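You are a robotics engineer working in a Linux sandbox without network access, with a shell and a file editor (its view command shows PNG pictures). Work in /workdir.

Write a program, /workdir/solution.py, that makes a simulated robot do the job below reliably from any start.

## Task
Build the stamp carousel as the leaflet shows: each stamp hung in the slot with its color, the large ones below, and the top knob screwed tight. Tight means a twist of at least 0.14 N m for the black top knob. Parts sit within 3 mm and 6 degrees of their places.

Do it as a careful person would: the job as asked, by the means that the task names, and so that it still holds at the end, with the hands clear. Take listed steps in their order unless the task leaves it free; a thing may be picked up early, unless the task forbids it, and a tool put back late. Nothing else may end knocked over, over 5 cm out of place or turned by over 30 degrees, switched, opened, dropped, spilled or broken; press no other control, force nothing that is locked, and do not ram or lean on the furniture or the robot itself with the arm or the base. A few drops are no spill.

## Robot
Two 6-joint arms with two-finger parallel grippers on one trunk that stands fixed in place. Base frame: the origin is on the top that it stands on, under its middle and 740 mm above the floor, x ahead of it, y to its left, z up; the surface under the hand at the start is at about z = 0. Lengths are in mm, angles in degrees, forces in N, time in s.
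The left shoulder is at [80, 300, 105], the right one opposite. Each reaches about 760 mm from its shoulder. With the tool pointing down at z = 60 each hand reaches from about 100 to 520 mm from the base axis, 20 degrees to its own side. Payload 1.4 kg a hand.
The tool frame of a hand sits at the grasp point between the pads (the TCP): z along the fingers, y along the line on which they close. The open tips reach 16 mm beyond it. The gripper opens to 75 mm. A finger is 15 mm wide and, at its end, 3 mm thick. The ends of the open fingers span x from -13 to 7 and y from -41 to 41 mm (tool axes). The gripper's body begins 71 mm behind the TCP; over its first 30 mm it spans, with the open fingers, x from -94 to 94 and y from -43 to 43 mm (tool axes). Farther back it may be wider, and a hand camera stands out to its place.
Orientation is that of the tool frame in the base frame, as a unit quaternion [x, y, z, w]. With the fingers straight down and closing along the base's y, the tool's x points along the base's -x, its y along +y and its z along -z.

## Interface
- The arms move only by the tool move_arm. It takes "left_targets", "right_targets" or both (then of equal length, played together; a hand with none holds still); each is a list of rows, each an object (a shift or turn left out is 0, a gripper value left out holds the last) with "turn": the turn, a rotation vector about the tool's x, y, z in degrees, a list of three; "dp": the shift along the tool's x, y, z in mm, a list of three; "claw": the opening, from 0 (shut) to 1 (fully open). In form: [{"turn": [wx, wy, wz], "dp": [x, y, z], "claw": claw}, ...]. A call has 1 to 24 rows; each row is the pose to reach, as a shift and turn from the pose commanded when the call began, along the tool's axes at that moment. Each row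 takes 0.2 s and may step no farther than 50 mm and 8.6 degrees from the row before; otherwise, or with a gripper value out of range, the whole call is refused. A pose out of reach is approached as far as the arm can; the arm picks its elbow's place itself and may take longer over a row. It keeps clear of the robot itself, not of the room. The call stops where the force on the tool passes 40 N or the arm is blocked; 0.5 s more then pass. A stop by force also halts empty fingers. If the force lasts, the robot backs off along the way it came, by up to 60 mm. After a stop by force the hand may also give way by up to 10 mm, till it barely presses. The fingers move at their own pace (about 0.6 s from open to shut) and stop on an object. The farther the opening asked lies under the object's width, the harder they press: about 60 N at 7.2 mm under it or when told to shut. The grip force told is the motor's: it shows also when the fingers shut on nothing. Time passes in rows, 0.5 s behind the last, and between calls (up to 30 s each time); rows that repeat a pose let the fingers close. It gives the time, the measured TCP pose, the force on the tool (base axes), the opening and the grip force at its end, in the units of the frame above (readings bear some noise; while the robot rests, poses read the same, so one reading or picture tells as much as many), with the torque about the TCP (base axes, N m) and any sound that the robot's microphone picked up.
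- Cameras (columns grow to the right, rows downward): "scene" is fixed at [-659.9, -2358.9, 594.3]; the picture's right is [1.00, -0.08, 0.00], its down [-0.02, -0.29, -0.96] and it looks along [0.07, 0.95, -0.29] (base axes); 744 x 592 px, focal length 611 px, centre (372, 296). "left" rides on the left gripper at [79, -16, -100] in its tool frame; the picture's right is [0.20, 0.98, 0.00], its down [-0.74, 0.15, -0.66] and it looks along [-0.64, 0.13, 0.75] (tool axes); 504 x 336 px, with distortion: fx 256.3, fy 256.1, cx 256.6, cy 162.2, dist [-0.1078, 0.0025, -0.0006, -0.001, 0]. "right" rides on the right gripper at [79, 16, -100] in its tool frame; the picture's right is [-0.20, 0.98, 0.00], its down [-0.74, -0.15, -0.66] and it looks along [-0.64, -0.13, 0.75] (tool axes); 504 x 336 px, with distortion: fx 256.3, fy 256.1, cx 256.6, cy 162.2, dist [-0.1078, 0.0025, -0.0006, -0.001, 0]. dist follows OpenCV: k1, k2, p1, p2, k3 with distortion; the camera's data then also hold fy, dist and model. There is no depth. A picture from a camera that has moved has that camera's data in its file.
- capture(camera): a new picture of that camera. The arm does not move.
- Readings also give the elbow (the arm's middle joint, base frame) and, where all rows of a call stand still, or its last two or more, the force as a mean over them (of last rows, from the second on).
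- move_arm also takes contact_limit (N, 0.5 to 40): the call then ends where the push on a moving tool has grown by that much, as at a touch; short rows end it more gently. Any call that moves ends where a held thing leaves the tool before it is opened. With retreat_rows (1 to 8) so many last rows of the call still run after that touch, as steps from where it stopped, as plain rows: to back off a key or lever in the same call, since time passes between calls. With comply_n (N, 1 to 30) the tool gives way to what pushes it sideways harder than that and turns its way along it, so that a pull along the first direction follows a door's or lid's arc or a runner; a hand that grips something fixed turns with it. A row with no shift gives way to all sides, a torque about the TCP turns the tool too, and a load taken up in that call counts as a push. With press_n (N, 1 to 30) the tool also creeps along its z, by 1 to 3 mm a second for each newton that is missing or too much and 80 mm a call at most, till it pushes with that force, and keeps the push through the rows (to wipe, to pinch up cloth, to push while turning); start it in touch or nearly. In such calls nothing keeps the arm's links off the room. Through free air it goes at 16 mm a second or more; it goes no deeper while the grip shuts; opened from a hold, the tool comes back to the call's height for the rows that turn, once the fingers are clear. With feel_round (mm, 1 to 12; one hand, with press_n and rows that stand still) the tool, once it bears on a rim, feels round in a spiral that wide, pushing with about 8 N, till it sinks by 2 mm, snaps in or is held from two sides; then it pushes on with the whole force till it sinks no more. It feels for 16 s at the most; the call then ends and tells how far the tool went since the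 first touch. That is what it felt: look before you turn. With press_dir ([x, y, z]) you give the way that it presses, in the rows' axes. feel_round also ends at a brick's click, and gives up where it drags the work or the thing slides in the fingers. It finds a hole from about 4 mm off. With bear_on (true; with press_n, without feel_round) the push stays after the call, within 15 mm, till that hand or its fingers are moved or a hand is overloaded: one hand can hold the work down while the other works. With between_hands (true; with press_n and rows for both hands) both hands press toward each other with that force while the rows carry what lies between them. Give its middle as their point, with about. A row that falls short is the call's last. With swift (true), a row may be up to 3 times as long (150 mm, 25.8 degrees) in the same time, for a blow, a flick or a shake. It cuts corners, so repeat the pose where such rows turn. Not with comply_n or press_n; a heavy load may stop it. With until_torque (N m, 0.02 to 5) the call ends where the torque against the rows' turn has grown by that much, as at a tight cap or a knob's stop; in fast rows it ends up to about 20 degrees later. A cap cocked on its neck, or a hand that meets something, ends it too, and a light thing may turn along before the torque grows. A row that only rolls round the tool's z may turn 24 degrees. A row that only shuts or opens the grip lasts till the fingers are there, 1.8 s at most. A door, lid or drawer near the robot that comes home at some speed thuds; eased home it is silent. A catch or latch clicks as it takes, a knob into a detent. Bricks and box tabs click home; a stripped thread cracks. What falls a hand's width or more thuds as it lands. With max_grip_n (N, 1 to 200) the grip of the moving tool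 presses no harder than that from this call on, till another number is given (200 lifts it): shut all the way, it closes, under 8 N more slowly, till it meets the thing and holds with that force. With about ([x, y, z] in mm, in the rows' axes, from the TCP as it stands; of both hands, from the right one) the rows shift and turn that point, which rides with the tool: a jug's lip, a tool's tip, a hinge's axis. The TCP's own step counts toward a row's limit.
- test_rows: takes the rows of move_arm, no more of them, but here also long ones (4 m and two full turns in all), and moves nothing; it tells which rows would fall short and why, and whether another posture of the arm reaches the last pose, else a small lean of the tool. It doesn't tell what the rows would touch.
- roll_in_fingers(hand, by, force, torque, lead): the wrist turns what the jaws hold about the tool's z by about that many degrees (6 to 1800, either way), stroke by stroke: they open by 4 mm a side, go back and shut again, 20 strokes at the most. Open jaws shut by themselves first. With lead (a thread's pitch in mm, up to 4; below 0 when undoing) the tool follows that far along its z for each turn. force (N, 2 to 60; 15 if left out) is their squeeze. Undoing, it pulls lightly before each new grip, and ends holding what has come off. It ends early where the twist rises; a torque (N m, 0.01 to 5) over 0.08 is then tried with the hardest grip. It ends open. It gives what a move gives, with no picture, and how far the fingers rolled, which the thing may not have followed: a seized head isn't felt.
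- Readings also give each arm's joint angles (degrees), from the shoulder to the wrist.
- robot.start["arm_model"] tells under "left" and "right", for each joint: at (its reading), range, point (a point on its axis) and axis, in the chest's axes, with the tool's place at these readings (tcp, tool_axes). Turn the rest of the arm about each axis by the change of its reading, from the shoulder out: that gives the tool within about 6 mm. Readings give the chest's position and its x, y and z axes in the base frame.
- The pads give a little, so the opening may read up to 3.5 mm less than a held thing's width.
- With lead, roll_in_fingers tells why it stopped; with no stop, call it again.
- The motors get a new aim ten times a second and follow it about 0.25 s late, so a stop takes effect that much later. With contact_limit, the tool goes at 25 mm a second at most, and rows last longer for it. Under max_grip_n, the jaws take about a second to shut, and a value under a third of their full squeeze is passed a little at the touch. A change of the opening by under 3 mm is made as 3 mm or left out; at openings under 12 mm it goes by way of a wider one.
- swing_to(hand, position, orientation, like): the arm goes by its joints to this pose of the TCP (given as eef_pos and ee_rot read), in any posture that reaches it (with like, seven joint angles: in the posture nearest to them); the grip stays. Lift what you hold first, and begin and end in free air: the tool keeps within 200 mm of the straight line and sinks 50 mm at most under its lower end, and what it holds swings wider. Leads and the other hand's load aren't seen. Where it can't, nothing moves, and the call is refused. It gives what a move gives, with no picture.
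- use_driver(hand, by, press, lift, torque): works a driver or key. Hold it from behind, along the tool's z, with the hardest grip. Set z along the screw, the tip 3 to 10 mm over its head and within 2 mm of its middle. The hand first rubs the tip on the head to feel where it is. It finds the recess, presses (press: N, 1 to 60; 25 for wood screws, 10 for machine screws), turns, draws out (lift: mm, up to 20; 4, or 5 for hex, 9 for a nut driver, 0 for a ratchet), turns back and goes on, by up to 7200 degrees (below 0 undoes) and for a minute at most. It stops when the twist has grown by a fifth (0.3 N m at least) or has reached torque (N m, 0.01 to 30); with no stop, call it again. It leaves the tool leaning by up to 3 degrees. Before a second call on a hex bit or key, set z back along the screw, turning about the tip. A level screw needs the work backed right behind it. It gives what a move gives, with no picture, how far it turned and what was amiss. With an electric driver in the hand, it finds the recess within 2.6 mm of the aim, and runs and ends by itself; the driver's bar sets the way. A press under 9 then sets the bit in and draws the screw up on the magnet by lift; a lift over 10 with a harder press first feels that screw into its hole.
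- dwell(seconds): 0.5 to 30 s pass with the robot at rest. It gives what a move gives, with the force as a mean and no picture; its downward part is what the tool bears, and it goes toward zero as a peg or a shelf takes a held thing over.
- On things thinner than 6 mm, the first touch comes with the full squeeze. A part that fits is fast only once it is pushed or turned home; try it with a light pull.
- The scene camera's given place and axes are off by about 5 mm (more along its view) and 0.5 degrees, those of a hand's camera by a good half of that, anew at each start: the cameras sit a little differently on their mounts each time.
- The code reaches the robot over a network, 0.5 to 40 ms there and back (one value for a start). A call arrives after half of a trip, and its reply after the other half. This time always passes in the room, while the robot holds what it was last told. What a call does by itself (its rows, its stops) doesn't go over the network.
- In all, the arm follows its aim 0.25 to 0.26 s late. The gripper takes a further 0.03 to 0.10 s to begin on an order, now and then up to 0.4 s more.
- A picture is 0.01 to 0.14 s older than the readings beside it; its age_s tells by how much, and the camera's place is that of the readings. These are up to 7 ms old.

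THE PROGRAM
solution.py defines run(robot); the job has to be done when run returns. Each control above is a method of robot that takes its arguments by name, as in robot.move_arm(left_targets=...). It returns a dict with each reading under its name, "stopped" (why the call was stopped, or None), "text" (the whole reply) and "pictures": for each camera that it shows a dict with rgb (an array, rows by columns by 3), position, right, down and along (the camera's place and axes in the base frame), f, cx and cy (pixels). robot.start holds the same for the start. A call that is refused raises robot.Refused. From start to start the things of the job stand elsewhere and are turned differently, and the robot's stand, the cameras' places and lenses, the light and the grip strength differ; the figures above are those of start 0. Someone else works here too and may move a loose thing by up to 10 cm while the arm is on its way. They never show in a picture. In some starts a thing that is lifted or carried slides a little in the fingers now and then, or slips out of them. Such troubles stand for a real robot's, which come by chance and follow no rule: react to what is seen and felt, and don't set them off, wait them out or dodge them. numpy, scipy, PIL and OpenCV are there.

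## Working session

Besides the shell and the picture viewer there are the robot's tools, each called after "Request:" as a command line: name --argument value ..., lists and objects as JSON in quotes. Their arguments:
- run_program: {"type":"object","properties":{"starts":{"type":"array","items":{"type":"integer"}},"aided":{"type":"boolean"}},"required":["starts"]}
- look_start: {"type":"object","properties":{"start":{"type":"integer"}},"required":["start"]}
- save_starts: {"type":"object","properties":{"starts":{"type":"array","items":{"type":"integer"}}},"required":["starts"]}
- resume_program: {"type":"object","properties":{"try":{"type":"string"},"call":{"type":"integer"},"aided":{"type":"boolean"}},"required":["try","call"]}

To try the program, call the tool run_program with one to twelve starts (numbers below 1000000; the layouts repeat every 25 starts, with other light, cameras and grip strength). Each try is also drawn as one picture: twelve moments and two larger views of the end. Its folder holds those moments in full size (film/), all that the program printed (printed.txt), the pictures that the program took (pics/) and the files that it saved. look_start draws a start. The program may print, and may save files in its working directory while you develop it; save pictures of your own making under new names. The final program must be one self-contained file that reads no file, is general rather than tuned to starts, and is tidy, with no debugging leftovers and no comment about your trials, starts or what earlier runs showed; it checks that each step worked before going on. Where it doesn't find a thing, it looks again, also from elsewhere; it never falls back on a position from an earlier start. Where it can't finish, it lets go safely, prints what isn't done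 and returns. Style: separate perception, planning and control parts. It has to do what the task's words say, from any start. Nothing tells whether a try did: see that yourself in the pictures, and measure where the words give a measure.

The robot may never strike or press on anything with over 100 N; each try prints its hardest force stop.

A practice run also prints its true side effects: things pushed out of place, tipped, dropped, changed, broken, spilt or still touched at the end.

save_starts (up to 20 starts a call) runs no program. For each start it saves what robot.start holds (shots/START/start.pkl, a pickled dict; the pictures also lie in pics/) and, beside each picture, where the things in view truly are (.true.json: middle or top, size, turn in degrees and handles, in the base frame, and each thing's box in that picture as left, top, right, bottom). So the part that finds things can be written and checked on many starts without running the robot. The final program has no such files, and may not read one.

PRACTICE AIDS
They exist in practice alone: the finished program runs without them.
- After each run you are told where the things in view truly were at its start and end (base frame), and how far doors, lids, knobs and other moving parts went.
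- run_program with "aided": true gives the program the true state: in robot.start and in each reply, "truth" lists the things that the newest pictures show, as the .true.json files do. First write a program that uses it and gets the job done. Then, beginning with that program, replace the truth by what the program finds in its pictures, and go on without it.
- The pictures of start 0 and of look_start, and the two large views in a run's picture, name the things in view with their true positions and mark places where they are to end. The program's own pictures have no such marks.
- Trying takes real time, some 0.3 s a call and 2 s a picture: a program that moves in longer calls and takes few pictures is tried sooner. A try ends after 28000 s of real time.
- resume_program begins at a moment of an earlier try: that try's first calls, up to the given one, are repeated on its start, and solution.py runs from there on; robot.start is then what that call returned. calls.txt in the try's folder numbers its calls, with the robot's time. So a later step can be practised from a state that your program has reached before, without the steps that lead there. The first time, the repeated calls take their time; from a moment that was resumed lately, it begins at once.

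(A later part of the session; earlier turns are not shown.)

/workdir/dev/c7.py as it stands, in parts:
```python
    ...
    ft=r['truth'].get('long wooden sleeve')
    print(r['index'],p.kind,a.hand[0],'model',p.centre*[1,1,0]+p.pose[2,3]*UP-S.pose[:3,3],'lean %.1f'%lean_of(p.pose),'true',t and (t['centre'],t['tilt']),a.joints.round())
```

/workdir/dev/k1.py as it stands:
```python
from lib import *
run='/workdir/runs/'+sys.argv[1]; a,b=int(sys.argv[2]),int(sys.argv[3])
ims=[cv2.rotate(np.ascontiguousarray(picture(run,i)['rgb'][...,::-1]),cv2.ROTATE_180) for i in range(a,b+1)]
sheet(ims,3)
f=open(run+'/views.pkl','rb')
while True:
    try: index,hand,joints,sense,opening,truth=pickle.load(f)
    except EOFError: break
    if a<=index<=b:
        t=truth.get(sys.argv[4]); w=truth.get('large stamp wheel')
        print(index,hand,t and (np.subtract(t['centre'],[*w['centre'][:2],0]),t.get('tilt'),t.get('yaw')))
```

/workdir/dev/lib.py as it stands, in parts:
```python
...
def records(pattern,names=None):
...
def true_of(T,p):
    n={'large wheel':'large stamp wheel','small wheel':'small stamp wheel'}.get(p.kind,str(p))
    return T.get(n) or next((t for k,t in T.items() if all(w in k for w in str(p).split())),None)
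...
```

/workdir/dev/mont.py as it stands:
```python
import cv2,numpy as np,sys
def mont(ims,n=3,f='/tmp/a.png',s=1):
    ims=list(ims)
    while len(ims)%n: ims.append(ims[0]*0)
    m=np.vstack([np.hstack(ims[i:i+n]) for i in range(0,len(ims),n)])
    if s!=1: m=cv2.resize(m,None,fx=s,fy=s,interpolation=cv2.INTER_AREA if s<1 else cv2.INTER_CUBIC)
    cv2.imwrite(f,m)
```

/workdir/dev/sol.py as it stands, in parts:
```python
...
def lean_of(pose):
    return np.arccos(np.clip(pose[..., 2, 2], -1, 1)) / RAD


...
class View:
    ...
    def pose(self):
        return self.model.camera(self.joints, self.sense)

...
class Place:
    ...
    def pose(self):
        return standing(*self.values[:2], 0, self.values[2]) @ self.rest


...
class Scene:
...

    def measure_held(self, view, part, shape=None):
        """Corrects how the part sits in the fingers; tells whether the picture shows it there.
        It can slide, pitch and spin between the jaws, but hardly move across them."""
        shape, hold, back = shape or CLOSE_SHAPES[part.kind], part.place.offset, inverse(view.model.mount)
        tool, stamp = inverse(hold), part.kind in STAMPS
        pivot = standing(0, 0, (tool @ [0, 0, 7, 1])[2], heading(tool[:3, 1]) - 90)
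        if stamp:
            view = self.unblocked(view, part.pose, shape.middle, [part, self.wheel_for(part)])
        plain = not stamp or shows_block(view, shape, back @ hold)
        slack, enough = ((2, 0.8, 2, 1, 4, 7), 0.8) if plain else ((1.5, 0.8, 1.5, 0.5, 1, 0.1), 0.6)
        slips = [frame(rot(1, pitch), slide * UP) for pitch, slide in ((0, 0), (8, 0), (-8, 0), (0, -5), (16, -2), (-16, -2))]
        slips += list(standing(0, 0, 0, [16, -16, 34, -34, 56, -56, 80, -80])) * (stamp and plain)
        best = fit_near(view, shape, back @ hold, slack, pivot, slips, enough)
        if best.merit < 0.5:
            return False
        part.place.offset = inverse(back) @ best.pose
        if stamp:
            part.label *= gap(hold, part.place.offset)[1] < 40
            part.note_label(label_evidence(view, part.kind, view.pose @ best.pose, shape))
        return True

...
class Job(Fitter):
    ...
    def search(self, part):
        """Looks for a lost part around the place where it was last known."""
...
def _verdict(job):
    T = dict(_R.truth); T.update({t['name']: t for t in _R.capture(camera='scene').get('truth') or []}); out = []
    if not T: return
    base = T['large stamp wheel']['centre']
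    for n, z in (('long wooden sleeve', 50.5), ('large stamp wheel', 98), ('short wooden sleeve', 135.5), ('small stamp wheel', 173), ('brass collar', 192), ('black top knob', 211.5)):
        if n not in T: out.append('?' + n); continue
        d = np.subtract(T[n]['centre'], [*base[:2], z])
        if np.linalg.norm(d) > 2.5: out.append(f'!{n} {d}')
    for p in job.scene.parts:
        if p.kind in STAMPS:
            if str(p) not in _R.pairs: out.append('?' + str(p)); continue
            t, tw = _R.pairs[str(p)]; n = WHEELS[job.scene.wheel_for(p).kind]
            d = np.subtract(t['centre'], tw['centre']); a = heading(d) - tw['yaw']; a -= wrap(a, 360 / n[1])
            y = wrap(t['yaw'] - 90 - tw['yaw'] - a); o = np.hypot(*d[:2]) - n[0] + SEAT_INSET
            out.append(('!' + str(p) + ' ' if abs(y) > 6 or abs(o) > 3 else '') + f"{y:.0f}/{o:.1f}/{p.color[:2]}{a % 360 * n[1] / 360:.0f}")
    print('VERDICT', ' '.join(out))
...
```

```bash
cd /workdir; cat src/c_parts.py src/b_arm.py
```

```text
# ======================================================================================
# The kit. A part's frame is on its axis, in its underside, with z up.
# ======================================================================================

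@dataclass
class Solid:
    """A convex piece of a part. One without paint only hides what is behind it."""
    points: np.ndarray
    paint: str

    def may_hide(self, other, eye):
        """Pieces are stacked along z, so the one on the eye's side of their border is in front."""
        low, high = self.points[:, 2].min(), self.points[:, 2].max()
        if low >= other.points[:, 2].max() - 0.01:
            return eye[2] > low
        return high <= other.points[:, 2].min() + 0.01 and eye[2] < high


@dataclass
class Mark:
    """An edge on a face: its points, the way out of its paint and the way the face looks."""
    points: np.ndarray
    outward: np.ndarray
    facing: np.ndarray
    paint: str


@dataclass
class Shape:
    """What can be seen of a part, the middle of its most striking piece, and what else is in the way."""
    solids: list
    marks: list
    middle: float
    discs: list = field(default_factory=list)

    @property
    def bulk(self):
        return [solid.points for solid in self.solids] + self.discs

    @property
    def points(self):
        return np.concatenate(self.bulk)

    def cloud(self):
        """Points all through the part, near enough together to stand for it in tests of room."""
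        points = np.concatenate([(share * hull[:, None] + (1 - share) * hull).reshape(-1, 3)
                                 for share in (1, 0.75, 0.5) for hull in self.bulk])
        return points[np.unique(points // max(9, self.radius / 5), axis=0, return_index=True)[1]]

    @property
    def radius(self):
        return np.linalg.norm(self.points[:, :2], axis=1).max()


def turned(paint, *rings, count=32):
    """A convex solid of revolution through the (radius, z) rings."""
    return Solid(np.concatenate([circle(radius, z, count) for radius, z in rings]), paint)


def ring(paint, radius, z, count=16, centre=(0.0, 0.0)):
    return Mark(circle(radius, z, count, centre), circle(1, 0, count), np.tile(UP, (count, 1)), paint)


def face_mark(paint, points, outward, facing):
    return Mark(points, *(np.tile(np.array(way, float), (len(points), 1)) for way in (outward, facing)), paint)


NECK, RUBBER_TOP, BLOCK_TOP, FLARE_TOP = 4.2, 3.0, 15.15, 21.0
BORE, PLATE_TOP, HUB_RADIUS, HUB_TOP = 4.5, 4.0, 12.0, 30.0
SLOT_HALF_WIDTH, SLOT_DEPTH, SEAT_INSET, DOT_RADIUS, DOT_INSET = 5.25, 23.25, 18.0, 8.5, 40.5
FOOT_RADIUS, FOOT_TOP, POST_RADIUS, POST_TOP, KNOB_START, PITCH = 60.0, 18.0, 4.0, 208.0, 204.0, 1.25


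def stamp_shape(half_length, half_width, head_radius, head_bottom, close=False):
    """A stamp with its label toward -y. Only close pictures tell the rubber and the label from the block."""
    def slab(paint, inset, *heights):
        return Solid(box(np.array([-1, 1]) * (half_length - 0.6 * inset), np.array([-1, 1]) * (half_width - inset),
                         heights), paint)

    top, end, face = head_bottom + 18.8, half_length - 1.65, [-half_width]
    handle = [turned("handle", (7.35, BLOCK_TOP), (NECK, FLARE_TOP)),
              turned("handle", (NECK, FLARE_TOP), (NECK, head_bottom)),
              turned("handle", (head_radius, head_bottom), (head_radius, top - 5.2),
                     (0.78 * head_radius, top - 1.7), (0.65 * head_radius, top))]
    if not close:
        return Shape([slab("wood", 0, 0, BLOCK_TOP)] + handle, [], head_bottom + 8)
    along, upward = np.linspace(1.3 - end, end - 1.3, int(half_length)), np.linspace(5.5, 11, 5)
    label = [face_mark("label", points, outward, (0, -1, 0)) for points, outward in (
        (box(along, face, [13.0]), UP), (box(along, face, [3.9]), -UP),
        (box([end], face, upward), (1, 0, 0)), (box([-end], face, upward), (-1, 0, 0)))]
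    return Shape([slab("rubber", 0.7, 0, RUBBER_TOP), slab("wood", 0, RUBBER_TOP, BLOCK_TOP)] + handle, label,
                 head_bottom + 8)


def wheel_shape(radius, slots):
    marks = [ring("bore", BORE, HUB_TOP), ring("plate", HUB_RADIUS, HUB_TOP, 24)]
    rim = direction(np.linspace(9, 360 / slots - 9, 12))
    flank = np.linspace(radius - SLOT_DEPTH + 5, radius - 7, 5)
    edges = np.concatenate([rim * radius, box(flank, [-SLOT_HALF_WIDTH], [0]), box(flank, [SLOT_HALF_WIDTH], [0]),
                            box([radius - SLOT_DEPTH], (-1.5, 0, 1.5), [0])]) + PLATE_TOP * UP
    outward = np.concatenate([rim, [[0, 1, 0]] * 5, [[0, -1, 0]] * 5, [[1, 0, 0]] * 3])
    for turn in rot(2, np.arange(slots) * 360 / slots):
        marks.append(ring("dot", DOT_RADIUS, PLATE_TOP, 16, turn[:2, 0] * (radius - DOT_INSET)))
        marks.append(Mark(edges @ turn.T, outward @ turn.T, np.tile(UP, (len(edges), 1)), "plate"))
    plate = turned("", (radius, 0), (radius, PLATE_TOP), (0.7 * radius, 0), (0.4 * radius, 0)).points
    return Shape([turned("", (HUB_RADIUS, PLATE_TOP), (HUB_RADIUS, HUB_TOP - 0.1))], marks, PLATE_TOP, [plate])


def tube_shape(paint, radius, height):
    return Shape([turned(paint, (radius, 0), (radius, height))], [ring("bore", BORE, height)], 0.6 * height)


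STAMPS = {"large stamp": (18.5, 10.15, 11.2, 43.7), "small stamp": (12.1, 8.1, 9.25, 37.7)}
WHEELS = {"large wheel": (88.0, 8), "small wheel": (70.0, 6)}
SHAPES = {**{kind: stamp_shape(*sizes) for kind, sizes in STAMPS.items()},
          **{kind: wheel_shape(*sizes) for kind, sizes in WHEELS.items()},
          "long sleeve": tube_shape("walnut", 11, 65), "short sleeve": tube_shape("walnut", 11, 45),
          "collar": tube_shape("brass", 14, 8),
          "knob": Shape([turned("black", (9, 0), (9, 15)), turned("black", (15, 15), (15, 26.3), (11.4, 29.3))], [], 22),
          "foot": Shape([turned("iron", (FOOT_RADIUS, 0), (FOOT_RADIUS, 8.4), (54, 10), (12, FOOT_TOP), count=64)],
                        [], 8, [turned("", (POST_RADIUS, FOOT_TOP), (POST_RADIUS, POST_TOP)).points])}
CLOSE_SHAPES = {**SHAPES, **{kind: stamp_shape(*sizes, close=True) for kind, sizes in STAMPS.items()}}
COLORS = {"red": (178, 50, 43), "orange": (211, 110, 36), "yellow": (211, 175, 41), "green": (67, 139, 65),
          "blue": (56, 84, 182), "teal": (50, 165, 160), "purple": (112, 66, 158), "pink": (229, 146, 177),
          "black": (40, 40, 40)}
LARGE_COLORS = ("red", "orange", "yellow", "green", "blue", "teal", "purple", "pink")
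SMALL_COLORS = ("red", "orange", "yellow", "green", "blue", "black")
PALETTES = {"large stamp": LARGE_COLORS, "large wheel": LARGE_COLORS,
            "small stamp": SMALL_COLORS, "small wheel": SMALL_COLORS}
COUNTS = {kind: len(PALETTES[kind]) if kind in STAMPS else 1 for kind in SHAPES}
# The leaflet: what goes on the post, in order, at which height, and which stamps a wheel carries.
SEATS = {"long sleeve": 18.0, "large wheel": 83.0, "short sleeve": 113.0, "small wheel": 158.0,
         "collar": 188.0, "knob": 196.0}
CARRIES = {"large wheel": "large stamp", "small wheel": "small stamp"}


def toppled(kind, spin, balance):
    """A part on its side with its middle over the origin: turned by spin about its axis, then tipped
    until the point of its axis at the height balance is as low as it gets."""
    shape = SHAPES[kind]
    poses = frame(rot(1, np.arange(60, 120, 0.5)) @ rot(2, spin)) @ standing(0, 0, -shape.middle)
    poses = shifted(poses, -apply(poses, shape.points)[..., 2].min(1)[:, None] * UP)
    return poses[np.argmin(apply(poses, [balance * UP])[:, 0, 2])]


LYING = {**{kind: [toppled(kind, spin, 24) for spin in (0, 90)] for kind in STAMPS},
         **{kind: [toppled(kind, 0, 24)] for kind in ("long sleeve", "short sleeve")},
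         "knob": [toppled("knob", 0, balance) for balance in (10, 20)]}


def rests_of(kind):
    """The ways in which a part can rest on the table, the two upright ones first."""
    return [rest @ turn for rest in [np.eye(4), *LYING.get(kind, ())] for turn in standing(0, 0, 0, [0, 180])]


def slot_pose(wheel, angle, out=0.0, up=0.0):
    """A stamp in the frame of a wheel of this kind: in the slot at that angle, its label outward."""
    radius, head_bottom = WHEELS[wheel][0], STAMPS[CARRIES[wheel]][3]
    return standing(0, 0, 0, angle) @ standing(radius - SEAT_INSET + out, 0, PLATE_TOP - head_bottom + up, 90)


def hung_shape(wheel, out=0.0, up=0.0):
    """A stamp at its slot, with the plate that hides some of it."""
    stamp = CLOSE_SHAPES[CARRIES[wheel]]
    plate = Solid(apply(inverse(slot_pose(wheel, 0, out, up)), SHAPES[wheel].discs[0]), "")
    return Shape(stamp.solids + [plate], stamp.marks, stamp.middle)


# ======================================================================================
# The arms. Joints are counted so that both arms are alike, each in the frame of its base.
# ======================================================================================

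SIDES = {"left": 1, "right": -1}
JOINT_LOW = np.array([-148.0, -88.0, 2.0, -88.0, -88.0, -118.0])
JOINT_HIGH = np.array([148.0, 118.0, 175.0, 88.0, 88.0, 118.0])
JOINT_LEVERS = np.array([7, 7, 6, 4, 4, 2.5])
SHOULDER = np.array([20.0, 0.0, 105.0])
UPPER_ARM, FOREARM, FOREARM_BEND, WRIST = 264.0, 252.24, 13.76, 74.0
TOOL_OFFSET = np.array([44.0, 0.0, 166.3])
FULL_OPENING, SHUT = 75.0, 3.0
# A finger, layer by layer in the tool's frame: z, its least x and its thickness.
FINGER = np.array([(-64, -56, 26), (-45, -58, 21.5), (-12, -29, 7.5), (1.5, -17, 5.2), (16, -3, 2.7)])
FINGER_EDGE = 7.5


def arm_base(hand):
    return standing(60.0, 300.0 * SIDES[hand])


def parked(hand):
    return np.array([20.0 * SIDES[hand], -38, 100, 80, 0, 0])


def body_room(x, y, z):
    """The distance to the robot's fixed pieces: the arms' bases, and the mast with its stand."""
    def beyond(*axes):
        return np.sqrt(sum(np.maximum(axis, 0) ** 2 for axis in axes))

    base = arm_base("left")[:3, 3]
    return np.min([beyond(abs(x - base[0]) - 38, abs(abs(y) - base[1]) - 102, z - 68),
                   beyond(np.hypot(x, y) - 55, z - 75), beyond(np.hypot(x + 42, y) - 56)], 0)


def links(joints):
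    """The shoulder, elbow, forearm's end and wrist, and the pose of the tool."""
    q = np.moveaxis(np.asarray(joints, float), -1, 0)
    swivel = rot(2, q[0])
    palm = swivel @ rot(1, q[1] + q[2] + q[3])
    shoulder = swivel @ SHOULDER
    elbow = shoulder + (swivel @ rot(1, q[1]))[..., 2] * UPPER_ARM
    knuckle = elbow + (swivel @ rot(1, q[1] + q[2] - FOREARM_BEND))[..., 2] * FOREARM
    wrist = knuckle + palm[..., 2] * WRIST
    rotation = palm @ rot(0, q[4]) @ rot(2, q[5])
    return np.stack([shoulder, elbow, knuckle, wrist], -2), frame(rotation, wrist + rotation @ TOOL_OFFSET)


def solve_joints(pose):
    """The joints for a pose of the tool, elbow up; NaN where the arm is too short."""
    wrist = pose[..., :3, 3] - pose[..., :3, :3] @ TOOL_OFFSET
    swivel = heading(wrist)
    turn = rot(2, -swivel) @ pose[..., :3, :3]
    pitch = np.arctan2(turn[..., 0, 2], turn[..., 2, 2]) / RAD % 360
    out = np.hypot(wrist[..., 0], wrist[..., 1]) - SHOULDER[0] - WRIST * np.sin(pitch * RAD)
    up = wrist[..., 2] - SHOULDER[2] - WRIST * np.cos(pitch * RAD)
    cosine = (out ** 2 + up ** 2 - UPPER_ARM ** 2 - FOREARM ** 2) / (2 * UPPER_ARM * FOREARM)
    bend = np.arccos(np.where(abs(cosine) < 1, cosine, np.nan))
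    lift = (np.arctan2(out, up) - np.arctan2(FOREARM * np.sin(bend), UPPER_ARM + FOREARM * cosine)) / RAD
    elbow = bend / RAD + FOREARM_BEND
    sway = np.arcsin(np.clip(-turn[..., 1, 2], -1, 1)) / RAD
    roll = np.arctan2(turn[..., 1, 0], turn[..., 1, 1]) / RAD
    return np.stack([swivel, lift, elbow, pitch - lift - elbow, sway, roll], -1)


def joint_room(joints):
    """How far the joints are from their nearest limit; negative where there is no solution."""
    return np.nan_to_num(np.minimum(joints - JOINT_LOW, JOINT_HIGH - joints).min(-1), nan=-90)


def gravity_load(joints, own=1.0, payload=0.0):
    """The torque in N m on each joint from the arm's own weight and from a payload in kg."""
    points, tool = links(joints)
    shoulder, elbow, knuckle, wrist = np.moveaxis(points, -2, 0)
    weights = [((shoulder + elbow) / 2, 1.2), ((elbow + knuckle) / 2, 1.0), (knuckle, 0.4), (wrist, 0.4),
               (wrist + 60 * tool[..., :3, 2], 0.6)]
    weights = [(centre, own * mass) for centre, mass in weights] + [(tool[..., :3, 3], payload)]
    pitch_axis = rot(2, joints[..., 0])[..., 1]
    sway_axis = np.cross(pitch_axis, wrist - knuckle) / WRIST
    load = np.zeros(joints.shape)
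    for joint, pivot, axis, first in ((1, shoulder, pitch_axis, 0), (2, elbow, pitch_axis, 1),
                                      (3, knuckle, pitch_axis, 3), (4, wrist, sway_axis, 4)):
        moment = sum((centre - pivot) * mass for centre, mass in weights[first:]) * 9.81e-3
        load[..., joint] = moment[..., 0] * axis[..., 1] - moment[..., 1] * axis[..., 0]
    return load


def finger_hulls(opening):
    corners = np.array([corner for z, back, thick in FINGER for corner in
                        ((back, 0, z), (back, 3, z), (FINGER_EDGE, 0, z), (FINGER_EDGE, thick, z))])
    return [(corners + [0, opening / 2, 0]) * [1, side, 1] for side in (-1, 1)]


def tool_pose(position, yaw, tilt):
    """The tool pointing down, then tilted toward the heading yaw; the jaws close level."""
    return frame(rot(2, yaw) @ rot(1, 180 - np.asarray(tilt, float)), position)


class ArmModel:
    """Where the tool and its camera truly are for given readings of the joints."""

    BASE, OFFSET, FLEX, PLAY, MOUNT = (slice(start, start + 6) for start in range(0, 30, 6))
    USUAL = np.r_[np.zeros(12), 0, 0.04, 0.04, 0.3, 0.75, 0, -0.18, -0.05, -0.05, -0.05, -0.14, -0.1, np.zeros(6)]
    SPREAD = np.r_[15, 10, 5, 1.5, 1.5, 0.01, 2, 2, 2, 4, 3, 3, 0.001, 0.03, 0.03, 0.3, 0.4, 0.001,
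                   0.08, 0.06, 0.06, 0.08, 0.08, 0.08, 2.5, 2.5, 2.5, 0.4, 0.4, 0.4]

    def __init__(self, hand, errors=USUAL):
        self.hand = hand
        self.revise(errors)

    def revise(self, errors):
        side = SIDES[self.hand]
        axes = np.c_[[0.203 * side, 0.979, 0], [-0.739, 0.152 * side, -0.656], [-0.642, 0.134 * side, 0.755]]
        mount = frame(Rotation.from_matrix(axes).as_matrix(), [79, -16 * side, -100])
        self.errors = errors
        self.base = arm_base(self.hand) @ from_twist(errors[self.BASE])
        self.mount = mount @ from_twist(errors[self.MOUNT])

    def _slip(self, joints, sense):
        errors = self.errors
        return errors[self.OFFSET] + errors[self.FLEX] * gravity_load(joints) + errors[self.PLAY] * sense

    def links(self, joints, sense=0.0):
        """sense is, for each joint, the way that its motor last pushed (-1 to 1)."""
        points, tool = links(joints + self._slip(joints, sense))
        return apply(self.base, points), self.base @ tool

    def tool(self, joints, sense=0.0):
        return self.links(joints, sense)[1]

    def camera(self, joints, sense=0.0):
        return self.tool(joints, sense) @ self.mount

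    def hides(self, joints, point):
        """Whether the arm's shoulder or upper arm is between its camera and a point."""
        points, tool = self.links(joints)
        eye = (tool @ self.mount)[..., None, :3, 3]
        centres, ray = np.array([[5, 0], [4, 1], [3, 2], [2, 3]]) / 5 @ points[..., :2, :] - eye, point - eye
        share = np.clip(np.sum(centres * ray, -1) / np.sum(ray ** 2, -1), 0, 1)
        return np.any(np.linalg.norm(centres - share[..., None] * ray, axis=-1) < [56, 46, 46, 46], -1)

    def joints(self, pose, sense=0.0):
        true = solve_joints(inverse(self.base) @ pose)
        return true - self._slip(true - self.errors[self.OFFSET], sense)
```

```bash
cd /workdir/dev; cat > n1.py <<'E'
from lib import *
run=sys.argv[1]
for r in records(run,['measure_held']):
    p=r['part']
    if p.kind!='knob': continue
    T=r['truth']; t=T.get('black top knob'); w=T.get('brass collar') or T.get('large stamp wheel'); S=r['S']
    v=None
    if t is None: continue
    print(r['index'],p.place.arm.hand if hasattr(p.place,'arm') else '', 'model',(p.pose-S.pose)[:3,3],'lean %.1f'%lean_of(p.pose),'true',np.subtract(t['centre'],[*w['centre'][:2],0]),t.get('tilt'), 'post',S.pose[:2,3], w['centre'])
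E
python3 n1.py 042_start220 | cut -c1-200 | awk 'NR<45 || NR>122'
```

```text
(no output)
```

```bash
cd /workdir/dev; python3 k1.py 042_start220 160 165 'black top knob'
```

```text
160 right None
161 right None
162 right None
163 right None
164 right None
165 right None
```

View /tmp/a.png

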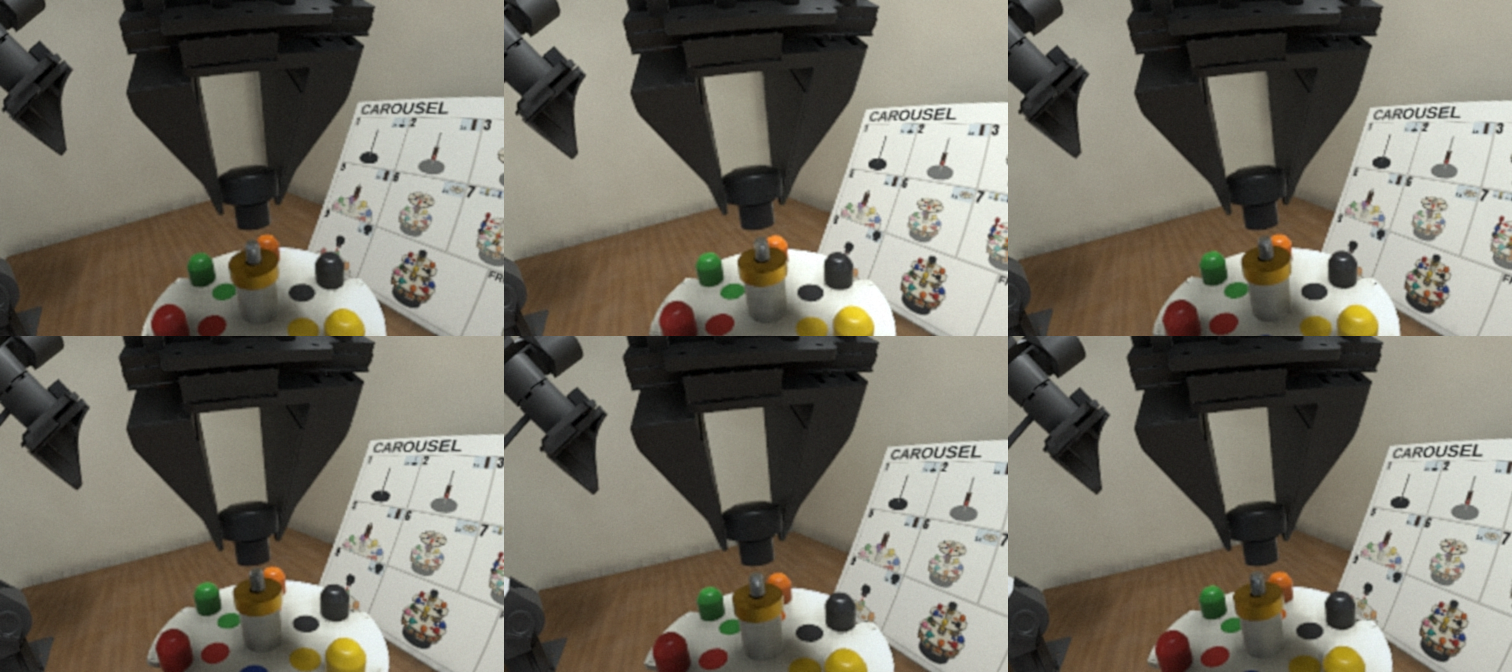

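```bash
cd /workdir; cat > dev/taps.py <<'E'
import re,sys,glob
for f in sorted(sum((glob.glob(f'/workdir/runs/{p}/trace.txt') for p in sys.argv[1:]),[])):
    out=[]; cur=None
    for l in open(f):
        m=re.search(r'\] POST (\w+) (.*?) cost',l)
        if m: cur=[m[1][0],m[2],0,'']; out.append(cur); continue
        if re.search(r'\] [A-Z]{4,} ',l): cur=None
        if cur:
            if 'held' in l and not cur[3]: cur[2]+=1
            if 'caught True' in l and cur[1]!='knob' or 'holds True' in l: cur[3]=re.sub(r'\s+',' ',l[l.rindex('['):].strip())
    print(f.split('/')[-2], ' | '.join(f'{h}:{n.split()[0][:2]}{n.split()[-1][:2]} {k}'+(r if n=='knob' else '') for h,n,k,r in out))
E
python3 dev/taps.py '03[5-9]*' '04*'
```

```text
035_start0 
035_start1 
036_start207 
037_start207 
038_start203 l:losl 1 | l:lawh 1 | l:shsl 2 | l:smwh 1 | l:coco 0 | l:coco 1 | l:knkn 2
038_start204 l:losl 6 | l:lawh 4 | r:shsl 1 | r:smwh 1 | r:coco 1 | r:knkn 3
038_start208 
038_start209 r:losl 3 | l:lawh 1 | l:shsl 3 | l:smwh 1 | l:coco 1 | l:knkn 1
038_start210 l:losl 1 | l:lawh 1 | l:shsl 1 | l:smwh 1 | r:coco 4 | r:coco 3 | l:knkn 1
038_start211 r:losl 8 | r:lawh 1 | r:shsl 1 | r:smwh 1 | r:coco 1 | r:knkn 4
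039_start204 r:knkn 2
040_start211 r:knkn 3
041_start208 l:losl 2 | l:lawh 1 | l:shsl 1 | l:smwh 1 | l:coco 1 | l:knkn 2[ -0.3 1.2 204.1]
041_start212 r:losl 1 | l:lawh 1 | r:shsl 2 | l:shsl 1 | l:smwh 1 | l:coco 1 | l:knkn 2[ -0.6 1. 204.4]
041_start213 r:losl 3 | l:lawh 1 | l:shsl 1 | r:smwh 1 | r:coco 2 | l:knkn 2[ 0.4 0.5 204. ]
041_start214 r:losl 7 | l:lawh 1 | l:shsl 2 | l:smwh 1 | r:coco 1 | r:knkn 10[ 1. 0.2 202.9]
041_start215 l:losl 2 | l:lawh 12 | l:shsl 1 | l:smwh 1 | l:coco 1 | l:knkn 1[ -0.8 0.9 203.9]
041_start216 l:losl 2 | l:lawh 1 | l:shsl 1 | l:smwh 1 | r:coco 1 | r:knkn 5[ 1.3 0.1 204.1]
042_start217 l:losl 35 | l:lawh 1 | l:shsl 1 | r:smwh 1 | r:coco 35 | l:knkn 1[ 0.9 -0. 203.9]
042_start218 r:losl 1 | l:lawh 1 | r:shsl 1 | r:smwh 1 | l:coco 1 | l:knkn 5[ 0.7 0.1 203.8]
042_start219 l:losl 8 | l:lawh 2 | l:shsl 1 | r:smwh 1 | r:coco 1 | l:knkn 1[ -0.5 1.4 205.1]
042_start220 l:losl 3 | l:lawh 1 | l:shsl 1 | r:smwh 1 | r:coco 5 | r:knkn 41 | r:knkn 41 | r:knkn 41 | l:knkn 38[ 0.2 -0.2 203.8]
042_start221 r:losl 7 | r:lawh 1 | r:shsl 1 | r:smwh 1 | r:coco 1 | r:knkn 1[ 0.9 -0.5 203.5]
042_start223 r:losl 2 | l:lawh 1 | l:shsl 1 | r:smwh 1 | r:coco 1 | l:knkn 1[ -0.3 0.1 204.6]
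```

```bash
cd /workdir; cat src/f_scene.py src/d_view.py
```

```text
# ======================================================================================
# Perception: what is known of the parts, kept up to date with every picture
# ======================================================================================

class Part:
    """A part of the kit. label is the evidence that a stamp's label is on its -y side."""

    def __init__(self, kind, place):
        self.kind, self.shape, self.place = kind, SHAPES[kind], place
        self.color, self.dots, self.label = None, None, 0.0
        self.fitted, self.tight, self.lost, self.abandoned = kind == "foot", False, False, False
        self.inspected, self.reseated, self.taken = 0, 0, []

    def __str__(self):
        return self.kind.replace(" ", f" {self.color} ") if self.color else self.kind

    @property
    def pose(self):
        return self.place.pose

    @property
    def centre(self):
        return apply(self.pose, [self.shape.middle * UP])[0]

    @property
    def hulls(self):
        pose = self.pose
        return [apply(pose, points) for points in self.shape.bulk]

    @property
    def resting(self):
        return isinstance(self.place, Place) and not self.lost

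    @property
    def lying(self):
        return self.resting and lean_of(self.pose) > 45

    def distance(self, points):
        """How far the points are beside the part, seen from above."""
        x, y, radius = column(np.concatenate(self.hulls))[:3]
        return np.linalg.norm(points[..., :2] - [x, y], axis=-1) - radius

    def note_label(self, evidence):
        """Adds evidence, and turns the stamp's frame round if the label is on the other side."""
        self.label += evidence
        if self.label < 0:
            self.label, half_turn = -self.label, standing(0, 0, 0, 180)
            if isinstance(self.place, Place):
                self.place.rest = self.place.rest @ half_turn
            else:
                self.place.offset = self.place.offset @ half_turn


class Scene:
    """The parts that were found. Its pose is that of the post, on which the carousel is built."""

    TABLE = (-30, 620)

    def __init__(self):
        self.map, self.parts = Map(), []

    def all_of(self, kind):
        return [part for part in self.parts if part.kind == kind]

    def one(self, kind):
        return next(iter(self.all_of(kind)), None)

    def held_by(self, arm):
        return next((part for part in self.parts if getattr(part.place, "base", None) is arm), None)

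    def missing(self):
        return [kind for kind, count in COUNTS.items() if len(self.all_of(kind)) < count]

    @property
    def pose(self):
        return standing(*self.one("foot").pose[:2, 3])

    def wheel_for(self, stamp):
        return next(self.one(wheel) for wheel in CARRIES if CARRIES[wheel] == stamp.kind)

    def seat_of(self, stamp, out=0.0, up=0.0):
        """The pose of a stamp in the slot of its color."""
        wheel = self.wheel_for(stamp)
        return wheel.pose @ slot_pose(wheel.kind, wheel.dots.index(stamp.color) * 360 / len(wheel.dots), out, up)

    def miss_of(self, stamp):
        """The twist from its seat to a stamp, taken at its head: x runs along the rim, y toward the post."""
        head = standing(0, 0, STAMPS[stamp.kind][3])
        return to_twist(inverse(self.seat_of(stamp) @ head) @ stamp.pose @ head)

    def settle(self, part):
        """Notes where a part that leaves the fingers will come to rest."""
        pose = part.pose
        on_post = inverse(self.pose) @ pose
        if part.kind in SEATS and np.linalg.norm(on_post[:2, 3]) < 8 and pose[2, 3] < POST_TOP + 3:
            height = np.clip(pose[2, 3], SEATS["knob"], KNOB_START) if part.kind == "knob" else SEATS[part.kind]
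            part.place = Attached(self, standing(0, 0, height, yaw_of(on_post)))
        elif part.kind in STAMPS and self.wheel_for(part).fitted and np.linalg.norm(self.miss_of(part)[:3]) < 18:
            part.place = Attached(self.wheel_for(part), inverse(self.wheel_for(part).pose) @ self.seat_of(part))
        else:
            rest = min(rests_of(part.kind), key=lambda rest: np.linalg.norm(rest[2, :3] - pose[2, :3]))
            part.place, part.lost = Place(pose, rest), pose[2, 3] > rest[2, 3] + 5

    def unblocked(self, view, pose, middle, ignore=()):
        """The view without the parts that may hide one at this pose."""
        camera, hulls = view.pose, []
        reach = np.linalg.norm(pose[:2, 3] - camera[:2, 3])
        height = apply(pose, [middle * UP])[0, 2]
        for part in self.parts:
            if part not in ignore and not part.lost:
                nearer = np.linalg.norm(part.pose[:2, 3] - camera[:2, 3]) < reach - 5
                hulls += [hull for hull in part.hulls
                          if hull[:, 2].min() > height - 1.5 or (nearer and hull[:, 2].max() > pose[2, 3] + 6)]
        return view.without([apply(inverse(camera), hull) for hull in hulls])

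    def view_of(self, view, part):
        return self.unblocked(view, part.pose, part.shape.middle, [part])

    @staticmethod
    def best_views(views, point, count):
        merits = np.array([sight_quality(view, view.pose[None], point[None], 12)[0, 0]
                           / np.linalg.norm(view.pose[:3, 3] - point) for view in views])
        return [views[index] for index in np.argsort(-merits)[:count] if merits[index] > 3e-4]

    def sight(self, view, part, slack=3.0):
        """Fits a resting part near its place in one picture, and keeps a good fit for the map."""
        pose = inverse(view.pose) @ part.pose
        middle = apply(pose, [part.shape.middle * UP])[0]
        if (not 30 < middle[2] < 700 or np.any(abs(view.project(middle) - view.centre) > 0.6 * view.size)
                or view.model.hides(view.joints, part.centre)):
            return None
        view = self.view_of(view, part)
        wide = np.clip(slack * view.focal[0] / middle[2], 3, 10)
        fit = fit_shape(view, part.shape, pose, (slack, slack, 1.2, 0.6, 0.6, 5), (wide, 0.7 * wide, 3, 2, 1.5),
                        pivot=inverse(part.place.rest))
        if fit.samples < 25:
            return None
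        if fit.support > 0.66:
            self.map.sightings.append(Sighting(view, fit, part.place))
            if part.kind in STAMPS:
                part.note_label(label_evidence(view, part.kind, view.pose @ fit.pose, part.shape))
        return fit

    def find_wheels(self, views):
        """Wheels show their whole pose in one picture, so the arms are first calibrated on them."""
        grid = table_grid(self.TABLE, (-750, 1100), 5)
        for view, kind in itertools.product(views, WHEELS):
            fit = find_wheel(view, kind, grid)
            if fit and all(wheel.resting and wheel.dots is None for wheel in self.all_of(kind)):
                if not self.one(kind):
                    self.parts.append(Part(kind, Place(view.pose @ fit.pose)))
                wheel = self.one(kind)
                turn = yaw_of(wheel.pose) - yaw_of(view.pose @ fit.pose)
                pose = fit.pose @ standing(0, 0, 0, turn - wrap(turn, 360 / WHEELS[kind][1]))
                fit = fit_shape(view, wheel.shape, pose, (15, 15, 25, 4, 4, 6), (2, 1.5))
                self.map.sightings.append(Sighting(view, fit, wheel.place))
        self.map.adjust((300, 100, 30, 10, 3, 3))

    def is_taken(self, point, ignore=None, room=6.0):
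        return any(part.distance(point) < room for part in self.parts if part.resting and part is not ignore)

    def candidates(self, views, kind, grid, count, ignore=None, rest=np.eye(4)):
        """The likeliest places of such a part that no other part explains, with their scores."""
        middle = apply(rest, [SHAPES[kind].middle * UP])[0, 2]
        spots = blob_spots(views, grid, middle, 75 if kind == "foot" else 20)
        spots, found = spots[body_room(*spots.T) > 0.4 * SHAPES[kind].radius], []
        for spot in itertools.islice((spot for spot in spots if not self.is_taken(spot, ignore)), count):
            best = [self.unblocked(view, standing(*spot), middle, [ignore])
                    for view in self.best_views(views, spot + middle * UP, 3)]
            if best:
                found.append((*trial(best, kind, spot, rest), kind))
        return found

    def discover(self, views, kinds, stretch, least):
        """Adds the missing parts of these kinds that can be found on this stretch of the table.
        Returns the other places at which one may be, the likeliest first."""
        views = [view for view in views if self.map.knows(view.model)]
        grid = table_grid((self.TABLE[0], self.pose[0, 3] + 205) if self.one("foot") else self.TABLE, stretch, 3)
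        count = 8 + sum(COUNTS[kind] - len(self.all_of(kind)) for kind in kinds) + 30 * ("foot" in kinds)
        found = [one for kind in kinds if kind in self.missing() for one in self.candidates(views, kind, grid, count)]
        found, new = sorted(found, key=lambda one: -one[0]), []
        for score, place, kind in found:
            if score > least and kind in self.missing() and not self.is_taken(place.pose[:3, 3]):
                new.append(Part(kind, place))
                self.parts.append(new[-1])
        for view, part in itertools.product(views, new):
            self.sight(view, part, 4)
        self.map.adjust((10, 3))
        leads = [place.pose[:3, 3] for score, place, kind in found if kind in self.missing()]
        return [lead for lead in leads if not self.is_taken(lead)]

    def read_colors(self, views):
        """Names the colors of the stamps and dots that have none yet."""
        for kind in STAMPS:
            new = [stamp for stamp in self.all_of(kind) if not stamp.color]
            free = [name for name in PALETTES[kind] if all(stamp.color != name for stamp in self.all_of(kind))]
            colors = [median_color([handle_color(self.view_of(view, stamp), kind, stamp.pose)
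                                    for view in self.best_views(views, stamp.centre, 5)]) for stamp in new]
            for stamp, name in zip(new, name_colors(colors, free) if new else ()):
                stamp.color = name
        for wheel in (part for part in self.parts if part.kind in WHEELS and not part.dots):
            colors = np.array([dot_colors(self.view_of(view, wheel), wheel.kind, wheel.pose)
                               for view in self.best_views(views, wheel.centre, 7)])
            wheel.dots = name_colors([median_color(dot) for dot in np.swapaxes(colors, 0, 1)], PALETTES[wheel.kind])

    def review(self, view, skip=None):
        """Checks the resting parts against a new picture, and follows those that were moved."""
        fits = {part: self.sight(view, part) for part in self.parts if part.resting and part is not skip}
        self.map.adjust()
        for part, fit in fits.items():
            if fit and fit.support < 0.42 and fit.samples > 40 and (part.color or part.dots or part.kind not in PALETTES):
                self.refind([view], part, 125, 0.7)

    @staticmethod
    def by_dots(view, wheel, pose):
        """The wheel's pose, turned by whole slots so that the dots' colors are in their places."""
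        slots = len(wheel.dots)
        distances = color_distances(dot_colors(view, wheel.kind, pose), wheel.dots)
        shift = np.argmin([np.trace(np.roll(distances, -shift, 0)) + 1.2 * (shift > 0) for shift in range(slots)])
        return pose @ standing(0, 0, 0, shift * 360 / slots)

    def refind(self, views, part, reach, least):
        """Looks for a part up to reach from where it was; tells whether it was found."""
        x, y = part.pose[:2, 3]
        if part.kind in WHEELS:
            grid = table_grid((x - reach - 110, x + reach + 110), (y - reach - 110, y + reach + 110), 5)
            fits = [(view, find_wheel(view, part.kind, grid)) for view in views]
            found = [(fit.support, Place(self.by_dots(view, part, view.pose @ fit.pose))) for view, fit in fits if fit]
        else:
            grid = table_grid((x - reach, x + reach), (y - reach, y + reach), 3)
            found = [one[:2] for rest in rests_of(part.kind)[::2]
                     for one in self.candidates(views, part.kind, grid, int(reach / 20), part, rest)]
        for score, place in sorted(found, key=lambda one: -one[0]):
            if part.color:
                color = median_color([handle_color(view, part.kind, place.pose) for view in views])
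                score *= color_distances([color], [part.color])[0, 0] < 0.3
            if score > least:
                part.place, part.lost, part.label = place, False, 0.0
                for view in views:
                    self.sight(view, part)
                self.map.adjust()
                return True
        return False

    def check_yaw(self, view, stamp):
        """Turns a standing stamp on the map if a close picture shows its block clearly better that way."""
        view, pose = self.view_of(view, stamp), inverse(view.pose) @ stamp.pose
        fits = [fit_shape(view, stamp.shape, pose @ turn, (4, 4, 1.2, 0.6, 0.6, 8), (8, 5, 3, 2, 1.5))
                for turn in standing(0, 0, 0, [0, 20, -20, 40, -40, 60, -60, 80, -80])]
        best = max(fits, key=lambda fit: fit.support)
        if best.support > max(0.66, fits[0].support + 0.03) and gap(fits[0].pose, best.pose)[1] > 5:
            stamp.place = Place(view.pose @ best.pose)
            stamp.label *= gap(pose, best.pose)[1] < 40

    def measure(self, view, part):
        """The pose of a resting part as this picture shows it, if it is near its place."""
        if part.kind in STAMPS and not part.lying:
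            self.check_yaw(view, part)
        rest, fit = part.place.rest, self.sight(view, part, 4)
        if not fit or fit.support < 0.55:
            return None
        level = view.pose @ fit.pose @ inverse(rest)
        return standing(*level[:3, 3], yaw_of(level)) @ part.place.rest

    def measure_held(self, view, part, shape=None):
        """Corrects how the part sits in the fingers; tells whether the picture shows it there.
        It can slide, pitch and spin between the jaws, but hardly move across them."""
        shape, hold, back = shape or CLOSE_SHAPES[part.kind], part.place.offset, inverse(view.model.mount)
        tool, stamp = inverse(hold), part.kind in STAMPS
        pivot = standing(0, 0, (tool @ [0, 0, 7, 1])[2], heading(tool[:3, 1]) - 90)
        if stamp:
            view = self.unblocked(view, part.pose, shape.middle, [part, self.wheel_for(part)])
        plain = not stamp or shows_block(view, shape, back @ hold)
        slack, enough = ((2, 0.8, 2, 1, 4, 7), 0.8) if plain else ((1.5, 0.8, 1.5, 0.5, 1, 0.1), 0.6)
        slips = [frame(rot(1, pitch), slide * UP) for pitch, slide in ((0, 0), (8, 0), (-8, 0), (0, -5), (16, -2), (-16, -2))]
        slips += list(standing(0, 0, 0, [16, -16, 34, -34, 56, -56, 80, -80])) * (stamp and plain)
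        best = fit_near(view, shape, back @ hold, slack, pivot, slips, enough)
        if best.merit < 0.5:
            return False
        part.place.offset = inverse(back) @ best.pose
        if stamp:
            part.label *= gap(hold, part.place.offset)[1] < 40
            part.note_label(label_evidence(view, part.kind, view.pose @ best.pose, shape))
        return True

    def measure_wheel(self, view, wheel):
        """Corrects the pose of a wheel on the post; tells whether the picture shows it there."""
        view, back = self.view_of(view, wheel), inverse(view.pose)
        level = self.pose @ standing(0, 0, SEATS[wheel.kind], yaw_of(wheel.pose))
        best = best_fit((fit_shape(view, wheel.shape, back @ level @ standing(0, 0, 0, turn), (2, 2, 1.5, 1, 1, 8),
                                   (8, 5, 3, 2, 1.5), back @ level) for turn in (0, 7, -7, 14, -14, 21, -21, 28)), 0.8)
        if best.merit < 0.62 or best.samples < 50:
            return False
        wheel.place.offset = inverse(self.pose) @ self.by_dots(view, wheel, view.pose @ best.pose)
        return True

    def measure_hung(self, view, stamp):
        """Corrects how a stamp hangs in its slot; tells whether the picture shows it there."""
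        wheel, seat = self.wheel_for(stamp), self.seat_of(stamp)
        view = self.unblocked(view, seat, stamp.shape.middle, [stamp, wheel])
        shape, pose = hung_shape(wheel.kind), inverse(view.pose) @ seat @ standing(0, 0, 0, self.miss_of(stamp)[5])
        plain = shows_block(view, shape, pose)
        slips = [*standing(0, [0, -5, -10]), *standing(0, 0, 0, [12, -12, 26, -26, 45, -45] * plain)]
        best = fit_near(view, shape, pose, (1, 3, 0.4, 1, 1, 7 if plain else 0.1), standing(0, 0, shape.middle), slips, 0.78)
        if best.merit < 0.48:
            return False
        stamp.place, stamp.lost = Attached(wheel, inverse(wheel.pose) @ view.pose @ best.pose), False
        return True

    def measure_threaded(self, view, part):
        """Corrects the pose of a part on the post; tells whether the picture shows it at its place."""
        fit = fit_shape(self.view_of(view, part), part.shape, inverse(view.pose) @ part.pose, (1, 1, 4, 1, 1, 3),
                        (8, 5, 3, 2, 1.5))
        x, y, z = (inverse(self.pose) @ view.pose @ fit.pose)[:3, 3]
        seated = fit.support > 0.5 and -4.5 < z - SEATS[part.kind] < (12 if part.kind == "knob" else 4.5)
        if seated:
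            part.place.offset = standing(x, y, z)
        return seated


# ======================================================================================
# Perception: pictures, outlines and fitting a shape to a picture
# ======================================================================================

class View:
    """A picture of a hand camera and how its arm stood. Points are given in the camera's frame."""

    def __init__(self, picture, model, joints, sense, opening):
        self.model, self.joints, self.sense = model, joints, sense
        self.rgb = picture["rgb"].astype(np.float32)
        self.light = (self.rgb / 255) ** 2.2
        self.size = np.array(self.rgb.shape[1::-1])
        self.focal = np.array([picture["f"], picture.get("fy", picture["f"])], float)
        self.centre = np.array([picture["cx"], picture["cy"]], float)
        self.lens = np.array(picture.get("dist", np.zeros(5)), float)
        self.hidden = np.zeros(self.rgb.shape[:2], np.uint8)
        for hull in finger_hulls(opening):
            self.cover(self.hidden, apply(inverse(model.mount), hull), 4)
        self.hidden[int(0.78 * self.size[1]):, int(0.12 * self.size[0]):int(0.88 * self.size[0])] = 1

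    @property
    def pose(self):
        return self.model.camera(self.joints, self.sense)

    def project(self, points):
        """Pixels of the points; what is far outside the picture stays outside."""
        flat = points[..., :2] / np.maximum(points[..., 2:], 1.0)
        x, y = flat[..., 0], flat[..., 1]
        k1, k2, p1, p2, k3 = self.lens
        r2 = np.minimum(x * x + y * y, 2.6)
        scale = 1 + r2 * (k1 + r2 * (k2 + r2 * k3))
        near = r2 < 2.6
        bent = np.stack([x * scale + near * (2 * p1 * x * y + p2 * (r2 + 2 * x * x)),
                         y * scale + near * (2 * p2 * x * y + p1 * (r2 + 2 * y * y))], -1)
        return np.clip(bent * self.focal + self.centre, -5000, 5000)

    def locate(self, points):
        """Pixels of points that are given in the base frame, and their distances."""
        local = apply(inverse(self.pose), points.reshape(-1, 3)).reshape(points.shape)
        return np.where(local[..., 2:] > 20, self.project(local), -5000), np.linalg.norm(local, axis=-1)

    def sample(self, pixels, image=None):
        """Colors (or the values of another image of this size) at the pixels."""
        image = self.rgb if image is None else image
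        shape = pixels.shape[:-1] + image.shape[2:]
        count = pixels.size // 2
        grid = np.zeros((count // 512 + 1, 512, 2), np.float32)
        grid.reshape(-1, 2)[:count] = pixels.reshape(-1, 2)
        values = cv2.remap(image, grid, None, cv2.INTER_LINEAR, borderMode=cv2.BORDER_REPLICATE)
        return values.reshape((-1,) + image.shape[2:])[:count].reshape(shape)

    def shows(self, pixels, border=3):
        inside = np.all((pixels >= border) & (pixels < self.size - 1 - border), -1)
        at = np.clip(np.rint(pixels), 0, self.size - 1).astype(int)
        return inside & (self.hidden[at[..., 1], at[..., 0]] == 0)

    def cover(self, mask, points, margin=2):
        """Paints the convex hull of the points into the mask."""
        if points[:, 2].min() > 5:
            hull = cv2.convexHull(np.rint(self.project(points)).astype(np.int32))
            cv2.fillConvexPoly(mask, hull, 1)
            if margin:
                cv2.polylines(mask, [hull], True, 1, 2 * margin)

    def without(self, hulls, margin=2):
        """The same view with these convex things hidden as well."""
        other = copy.copy(self)
        other.hidden = self.hidden.copy()
        for points in hulls:
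            self.cover(other.hidden, points, margin)
        return other


@dataclass
class Outline:
    """Samples of a shape's visible edges: where they are on the shape and in the picture."""
    points: np.ndarray
    pixels: np.ndarray
    normals: np.ndarray
    paints: np.ndarray

    def only(self, keep):
        return Outline(self.points[keep], self.pixels[keep], self.normals[keep], self.paints[keep])

    def uncrowded(self):
        """Without the samples that run so close beside the edge of a label that they merge with it."""
        label = self.paints == "label"
        near = np.linalg.norm(self.pixels[:, None] - self.pixels[label], axis=2) < 2.8
        return self.only(label | ~np.any(near & (abs(self.normals @ self.normals[label].T) > 0.7), 1))


def outline(view, shape, pose, spacing=2.0):
    """The edges of a shape at this pose in the camera's frame; normals point out of the paint."""
    eye = inverse(pose)[:3, 3]
    hulls, parts = [], []
    for solid in shape.solids:
        pixels = view.project(apply(pose, solid.points))
        order = cv2.convexHull(pixels.astype(np.float32), returnPoints=False)[:, 0]
        corners = pixels[order]
        sides = np.roll(corners, -1, 0) - corners
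        normals = unit(sides[:, ::-1] * [1, -1])
        hulls.append((corners, normals))
        if solid.paint:
            ends = np.r_[0, np.cumsum(np.linalg.norm(sides, axis=1))]
            count = int(np.clip(ends[-1] / spacing, 12, 160))
            along = np.interp((np.arange(count) + 0.5) / count * ends[-1], ends, np.arange(len(ends)))
            side = np.minimum(along.astype(int), len(order) - 1)
            first, second = solid.points[order[side]], solid.points[np.roll(order, -1)[side]]
            parts.append((solid, first + (second - first) * (along - side)[:, None], normals[side]))
    for mark in shape.marks:
        seen = np.sum(unit(eye - mark.points) * mark.facing, 1) > 0.12
        points = mark.points[seen]
        step = view.project(apply(pose, points + 0.1 * np.cross(mark.facing, mark.outward)[seen]))
        pixels = view.project(apply(pose, points))
        normals = unit((step - pixels)[:, ::-1] * [1, -1])
        outward = view.project(apply(pose, points + 0.1 * mark.outward[seen])) - pixels
        parts.append((mark, points, normals * np.sign(np.sum(normals * outward, 1))[:, None]))
    kept = []
    for owner, points, normals in parts:
        pixels = view.project(apply(pose, points))
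        keep = view.shows(pixels) & (apply(pose, points)[:, 2] > 20)
        for solid, (corners, sides) in zip(shape.solids, hulls):
            if solid is not owner and (solid.paint == owner.paint or solid.may_hide(owner, eye)):
                keep &= (pixels @ sides.T - np.sum(corners * sides, 1)).max(1, initial=-1) > 1.0
        kept.append((points[keep], pixels[keep], normals[keep], np.full(keep.sum(), owner.paint, object)))
    return Outline(*(np.concatenate(column) for column in zip(*kept))).uncrowded()


def find_edges(view, line, reach):
    """For each sample, the offset along its normal to the nearest clear edge, and its contrast."""
    steps = np.arange(-reach - 2, reach + 2.01, 0.5)
    light = view.sample(line.pixels[:, None] + line.normals[:, None] * steps[:, None], view.light)
    shade = 255 * light ** (1 / 2.2)
    slope = np.linalg.norm(shade[:, 2:] - shade[:, :-2], axis=2)
    steps = steps[1:-1]
    peak = np.zeros(slope.shape, bool)
    peak[:, 3:-3] = (slope[:, 3:-3] >= slope[:, 2:-4]) & (slope[:, 3:-3] >= slope[:, 4:-2])
    merit = peak * slope / (slope + 15) * np.exp(-0.5 * (steps / reach) ** 2)
    best, each = merit.argmax(1), np.arange(len(merit))
    contrast = np.where(merit.max(1) > 0, slope[each, best], 0)
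    rise = light[:, 2:] - light[:, :-2]
    rise = np.sum(rise * unit(rise[each, best])[:, None], 2) * (abs(steps - steps[best, None]) <= 1.5)
    weight = np.maximum(rise - 0.55 * rise.max(1, keepdims=True), 0)
    return (weight * steps).sum(1) / np.maximum(weight.sum(1), 1e-9), contrast


@dataclass
class Fit:
    """A shape's pose in the camera's frame and how well the picture supports it.

    pull is the twist by which the picture alone would move the pose on, and surprise tells how
    far the pose is from its prior, as a sum of squares in units of the slack.
    """
    pose: np.ndarray
    information: np.ndarray
    pull: np.ndarray
    support: float
    samples: int
    surprise: float = 0.0

    @property
    def merit(self):
        return self.support - 0.004 * min(self.surprise, 30)


def fit_shape(view, shape, pose, slack, reaches=(5, 3, 2, 1.5), prior=None, pivot=np.eye(4)):
    """Moves the pose onto the picture's edges.

    slack gives how far the prior pose may be off, along and about the axes of a pivot on the shape.
    """
    prior = pose if prior is None else prior
    nudges = from_twist(0.01 * np.eye(6))
    scaled = to_twist(inverse(pivot) @ nudges @ pivot) / 0.01 / slack
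    stiffness = scaled @ scaled.T
    for reach in reaches:
        line = outline(view, shape, pose)
        if len(line.points) < 10:
            return Fit(pose, np.zeros((6, 6)), np.zeros(6), 0.0, 0)
        offsets, contrast = find_edges(view, line, reach)
        moved = view.project(apply(pose @ nudges, line.points))
        jacobian = np.sum((moved - line.pixels) * line.normals, 2).T / 0.01
        trust = contrast ** 2 / (contrast ** 2 + 8.0 ** 2) / 0.5 ** 2
        away, step = to_twist(inverse(prior) @ pose), np.zeros(6)
        for scale in np.geomspace(reach * 0.6, max(0.35, reach * 0.15), 5):
            weight = trust / (1 + ((offsets - jacobian @ step) / scale) ** 2) ** 2
            information = jacobian.T @ (jacobian * weight[:, None])
            step = np.linalg.solve(information + stiffness, jacobian.T @ (weight * offsets) - stiffness @ away)
        pose = pose @ from_twist(step)
    support = np.mean((abs(offsets - jacobian @ step) < 0.8) & (contrast > 5))
    pull = np.linalg.solve(information + 0.01 * np.eye(6), jacobian.T @ (weight * (offsets - jacobian @ step)))
    return Fit(pose, information, pull, support, len(offsets), (away + step) @ stiffness @ (away + step))


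def best_fit(fits, enough):
    """The best of these fits, which are made one by one until one is good enough."""
    best = next(fits)
    while best.merit < enough and (fit := next(fits, None)):
        best = max(best, fit, key=lambda fit: fit.merit)
    return best


def fit_near(view, shape, pose, slack, pivot, slips, enough):
    """The fit of a shape that is most likely still at this pose, but may have made one of these slips."""
    starts = [(pose, (2.5, 2, 1.5))] + [(pose @ pivot @ slip @ inverse(pivot), (9, 6, 4, 3, 2, 1.5)) for slip in slips]
    return best_fit((fit_shape(view, shape, start, slack, reaches, pose, pivot) for start, reaches in starts), enough)
```

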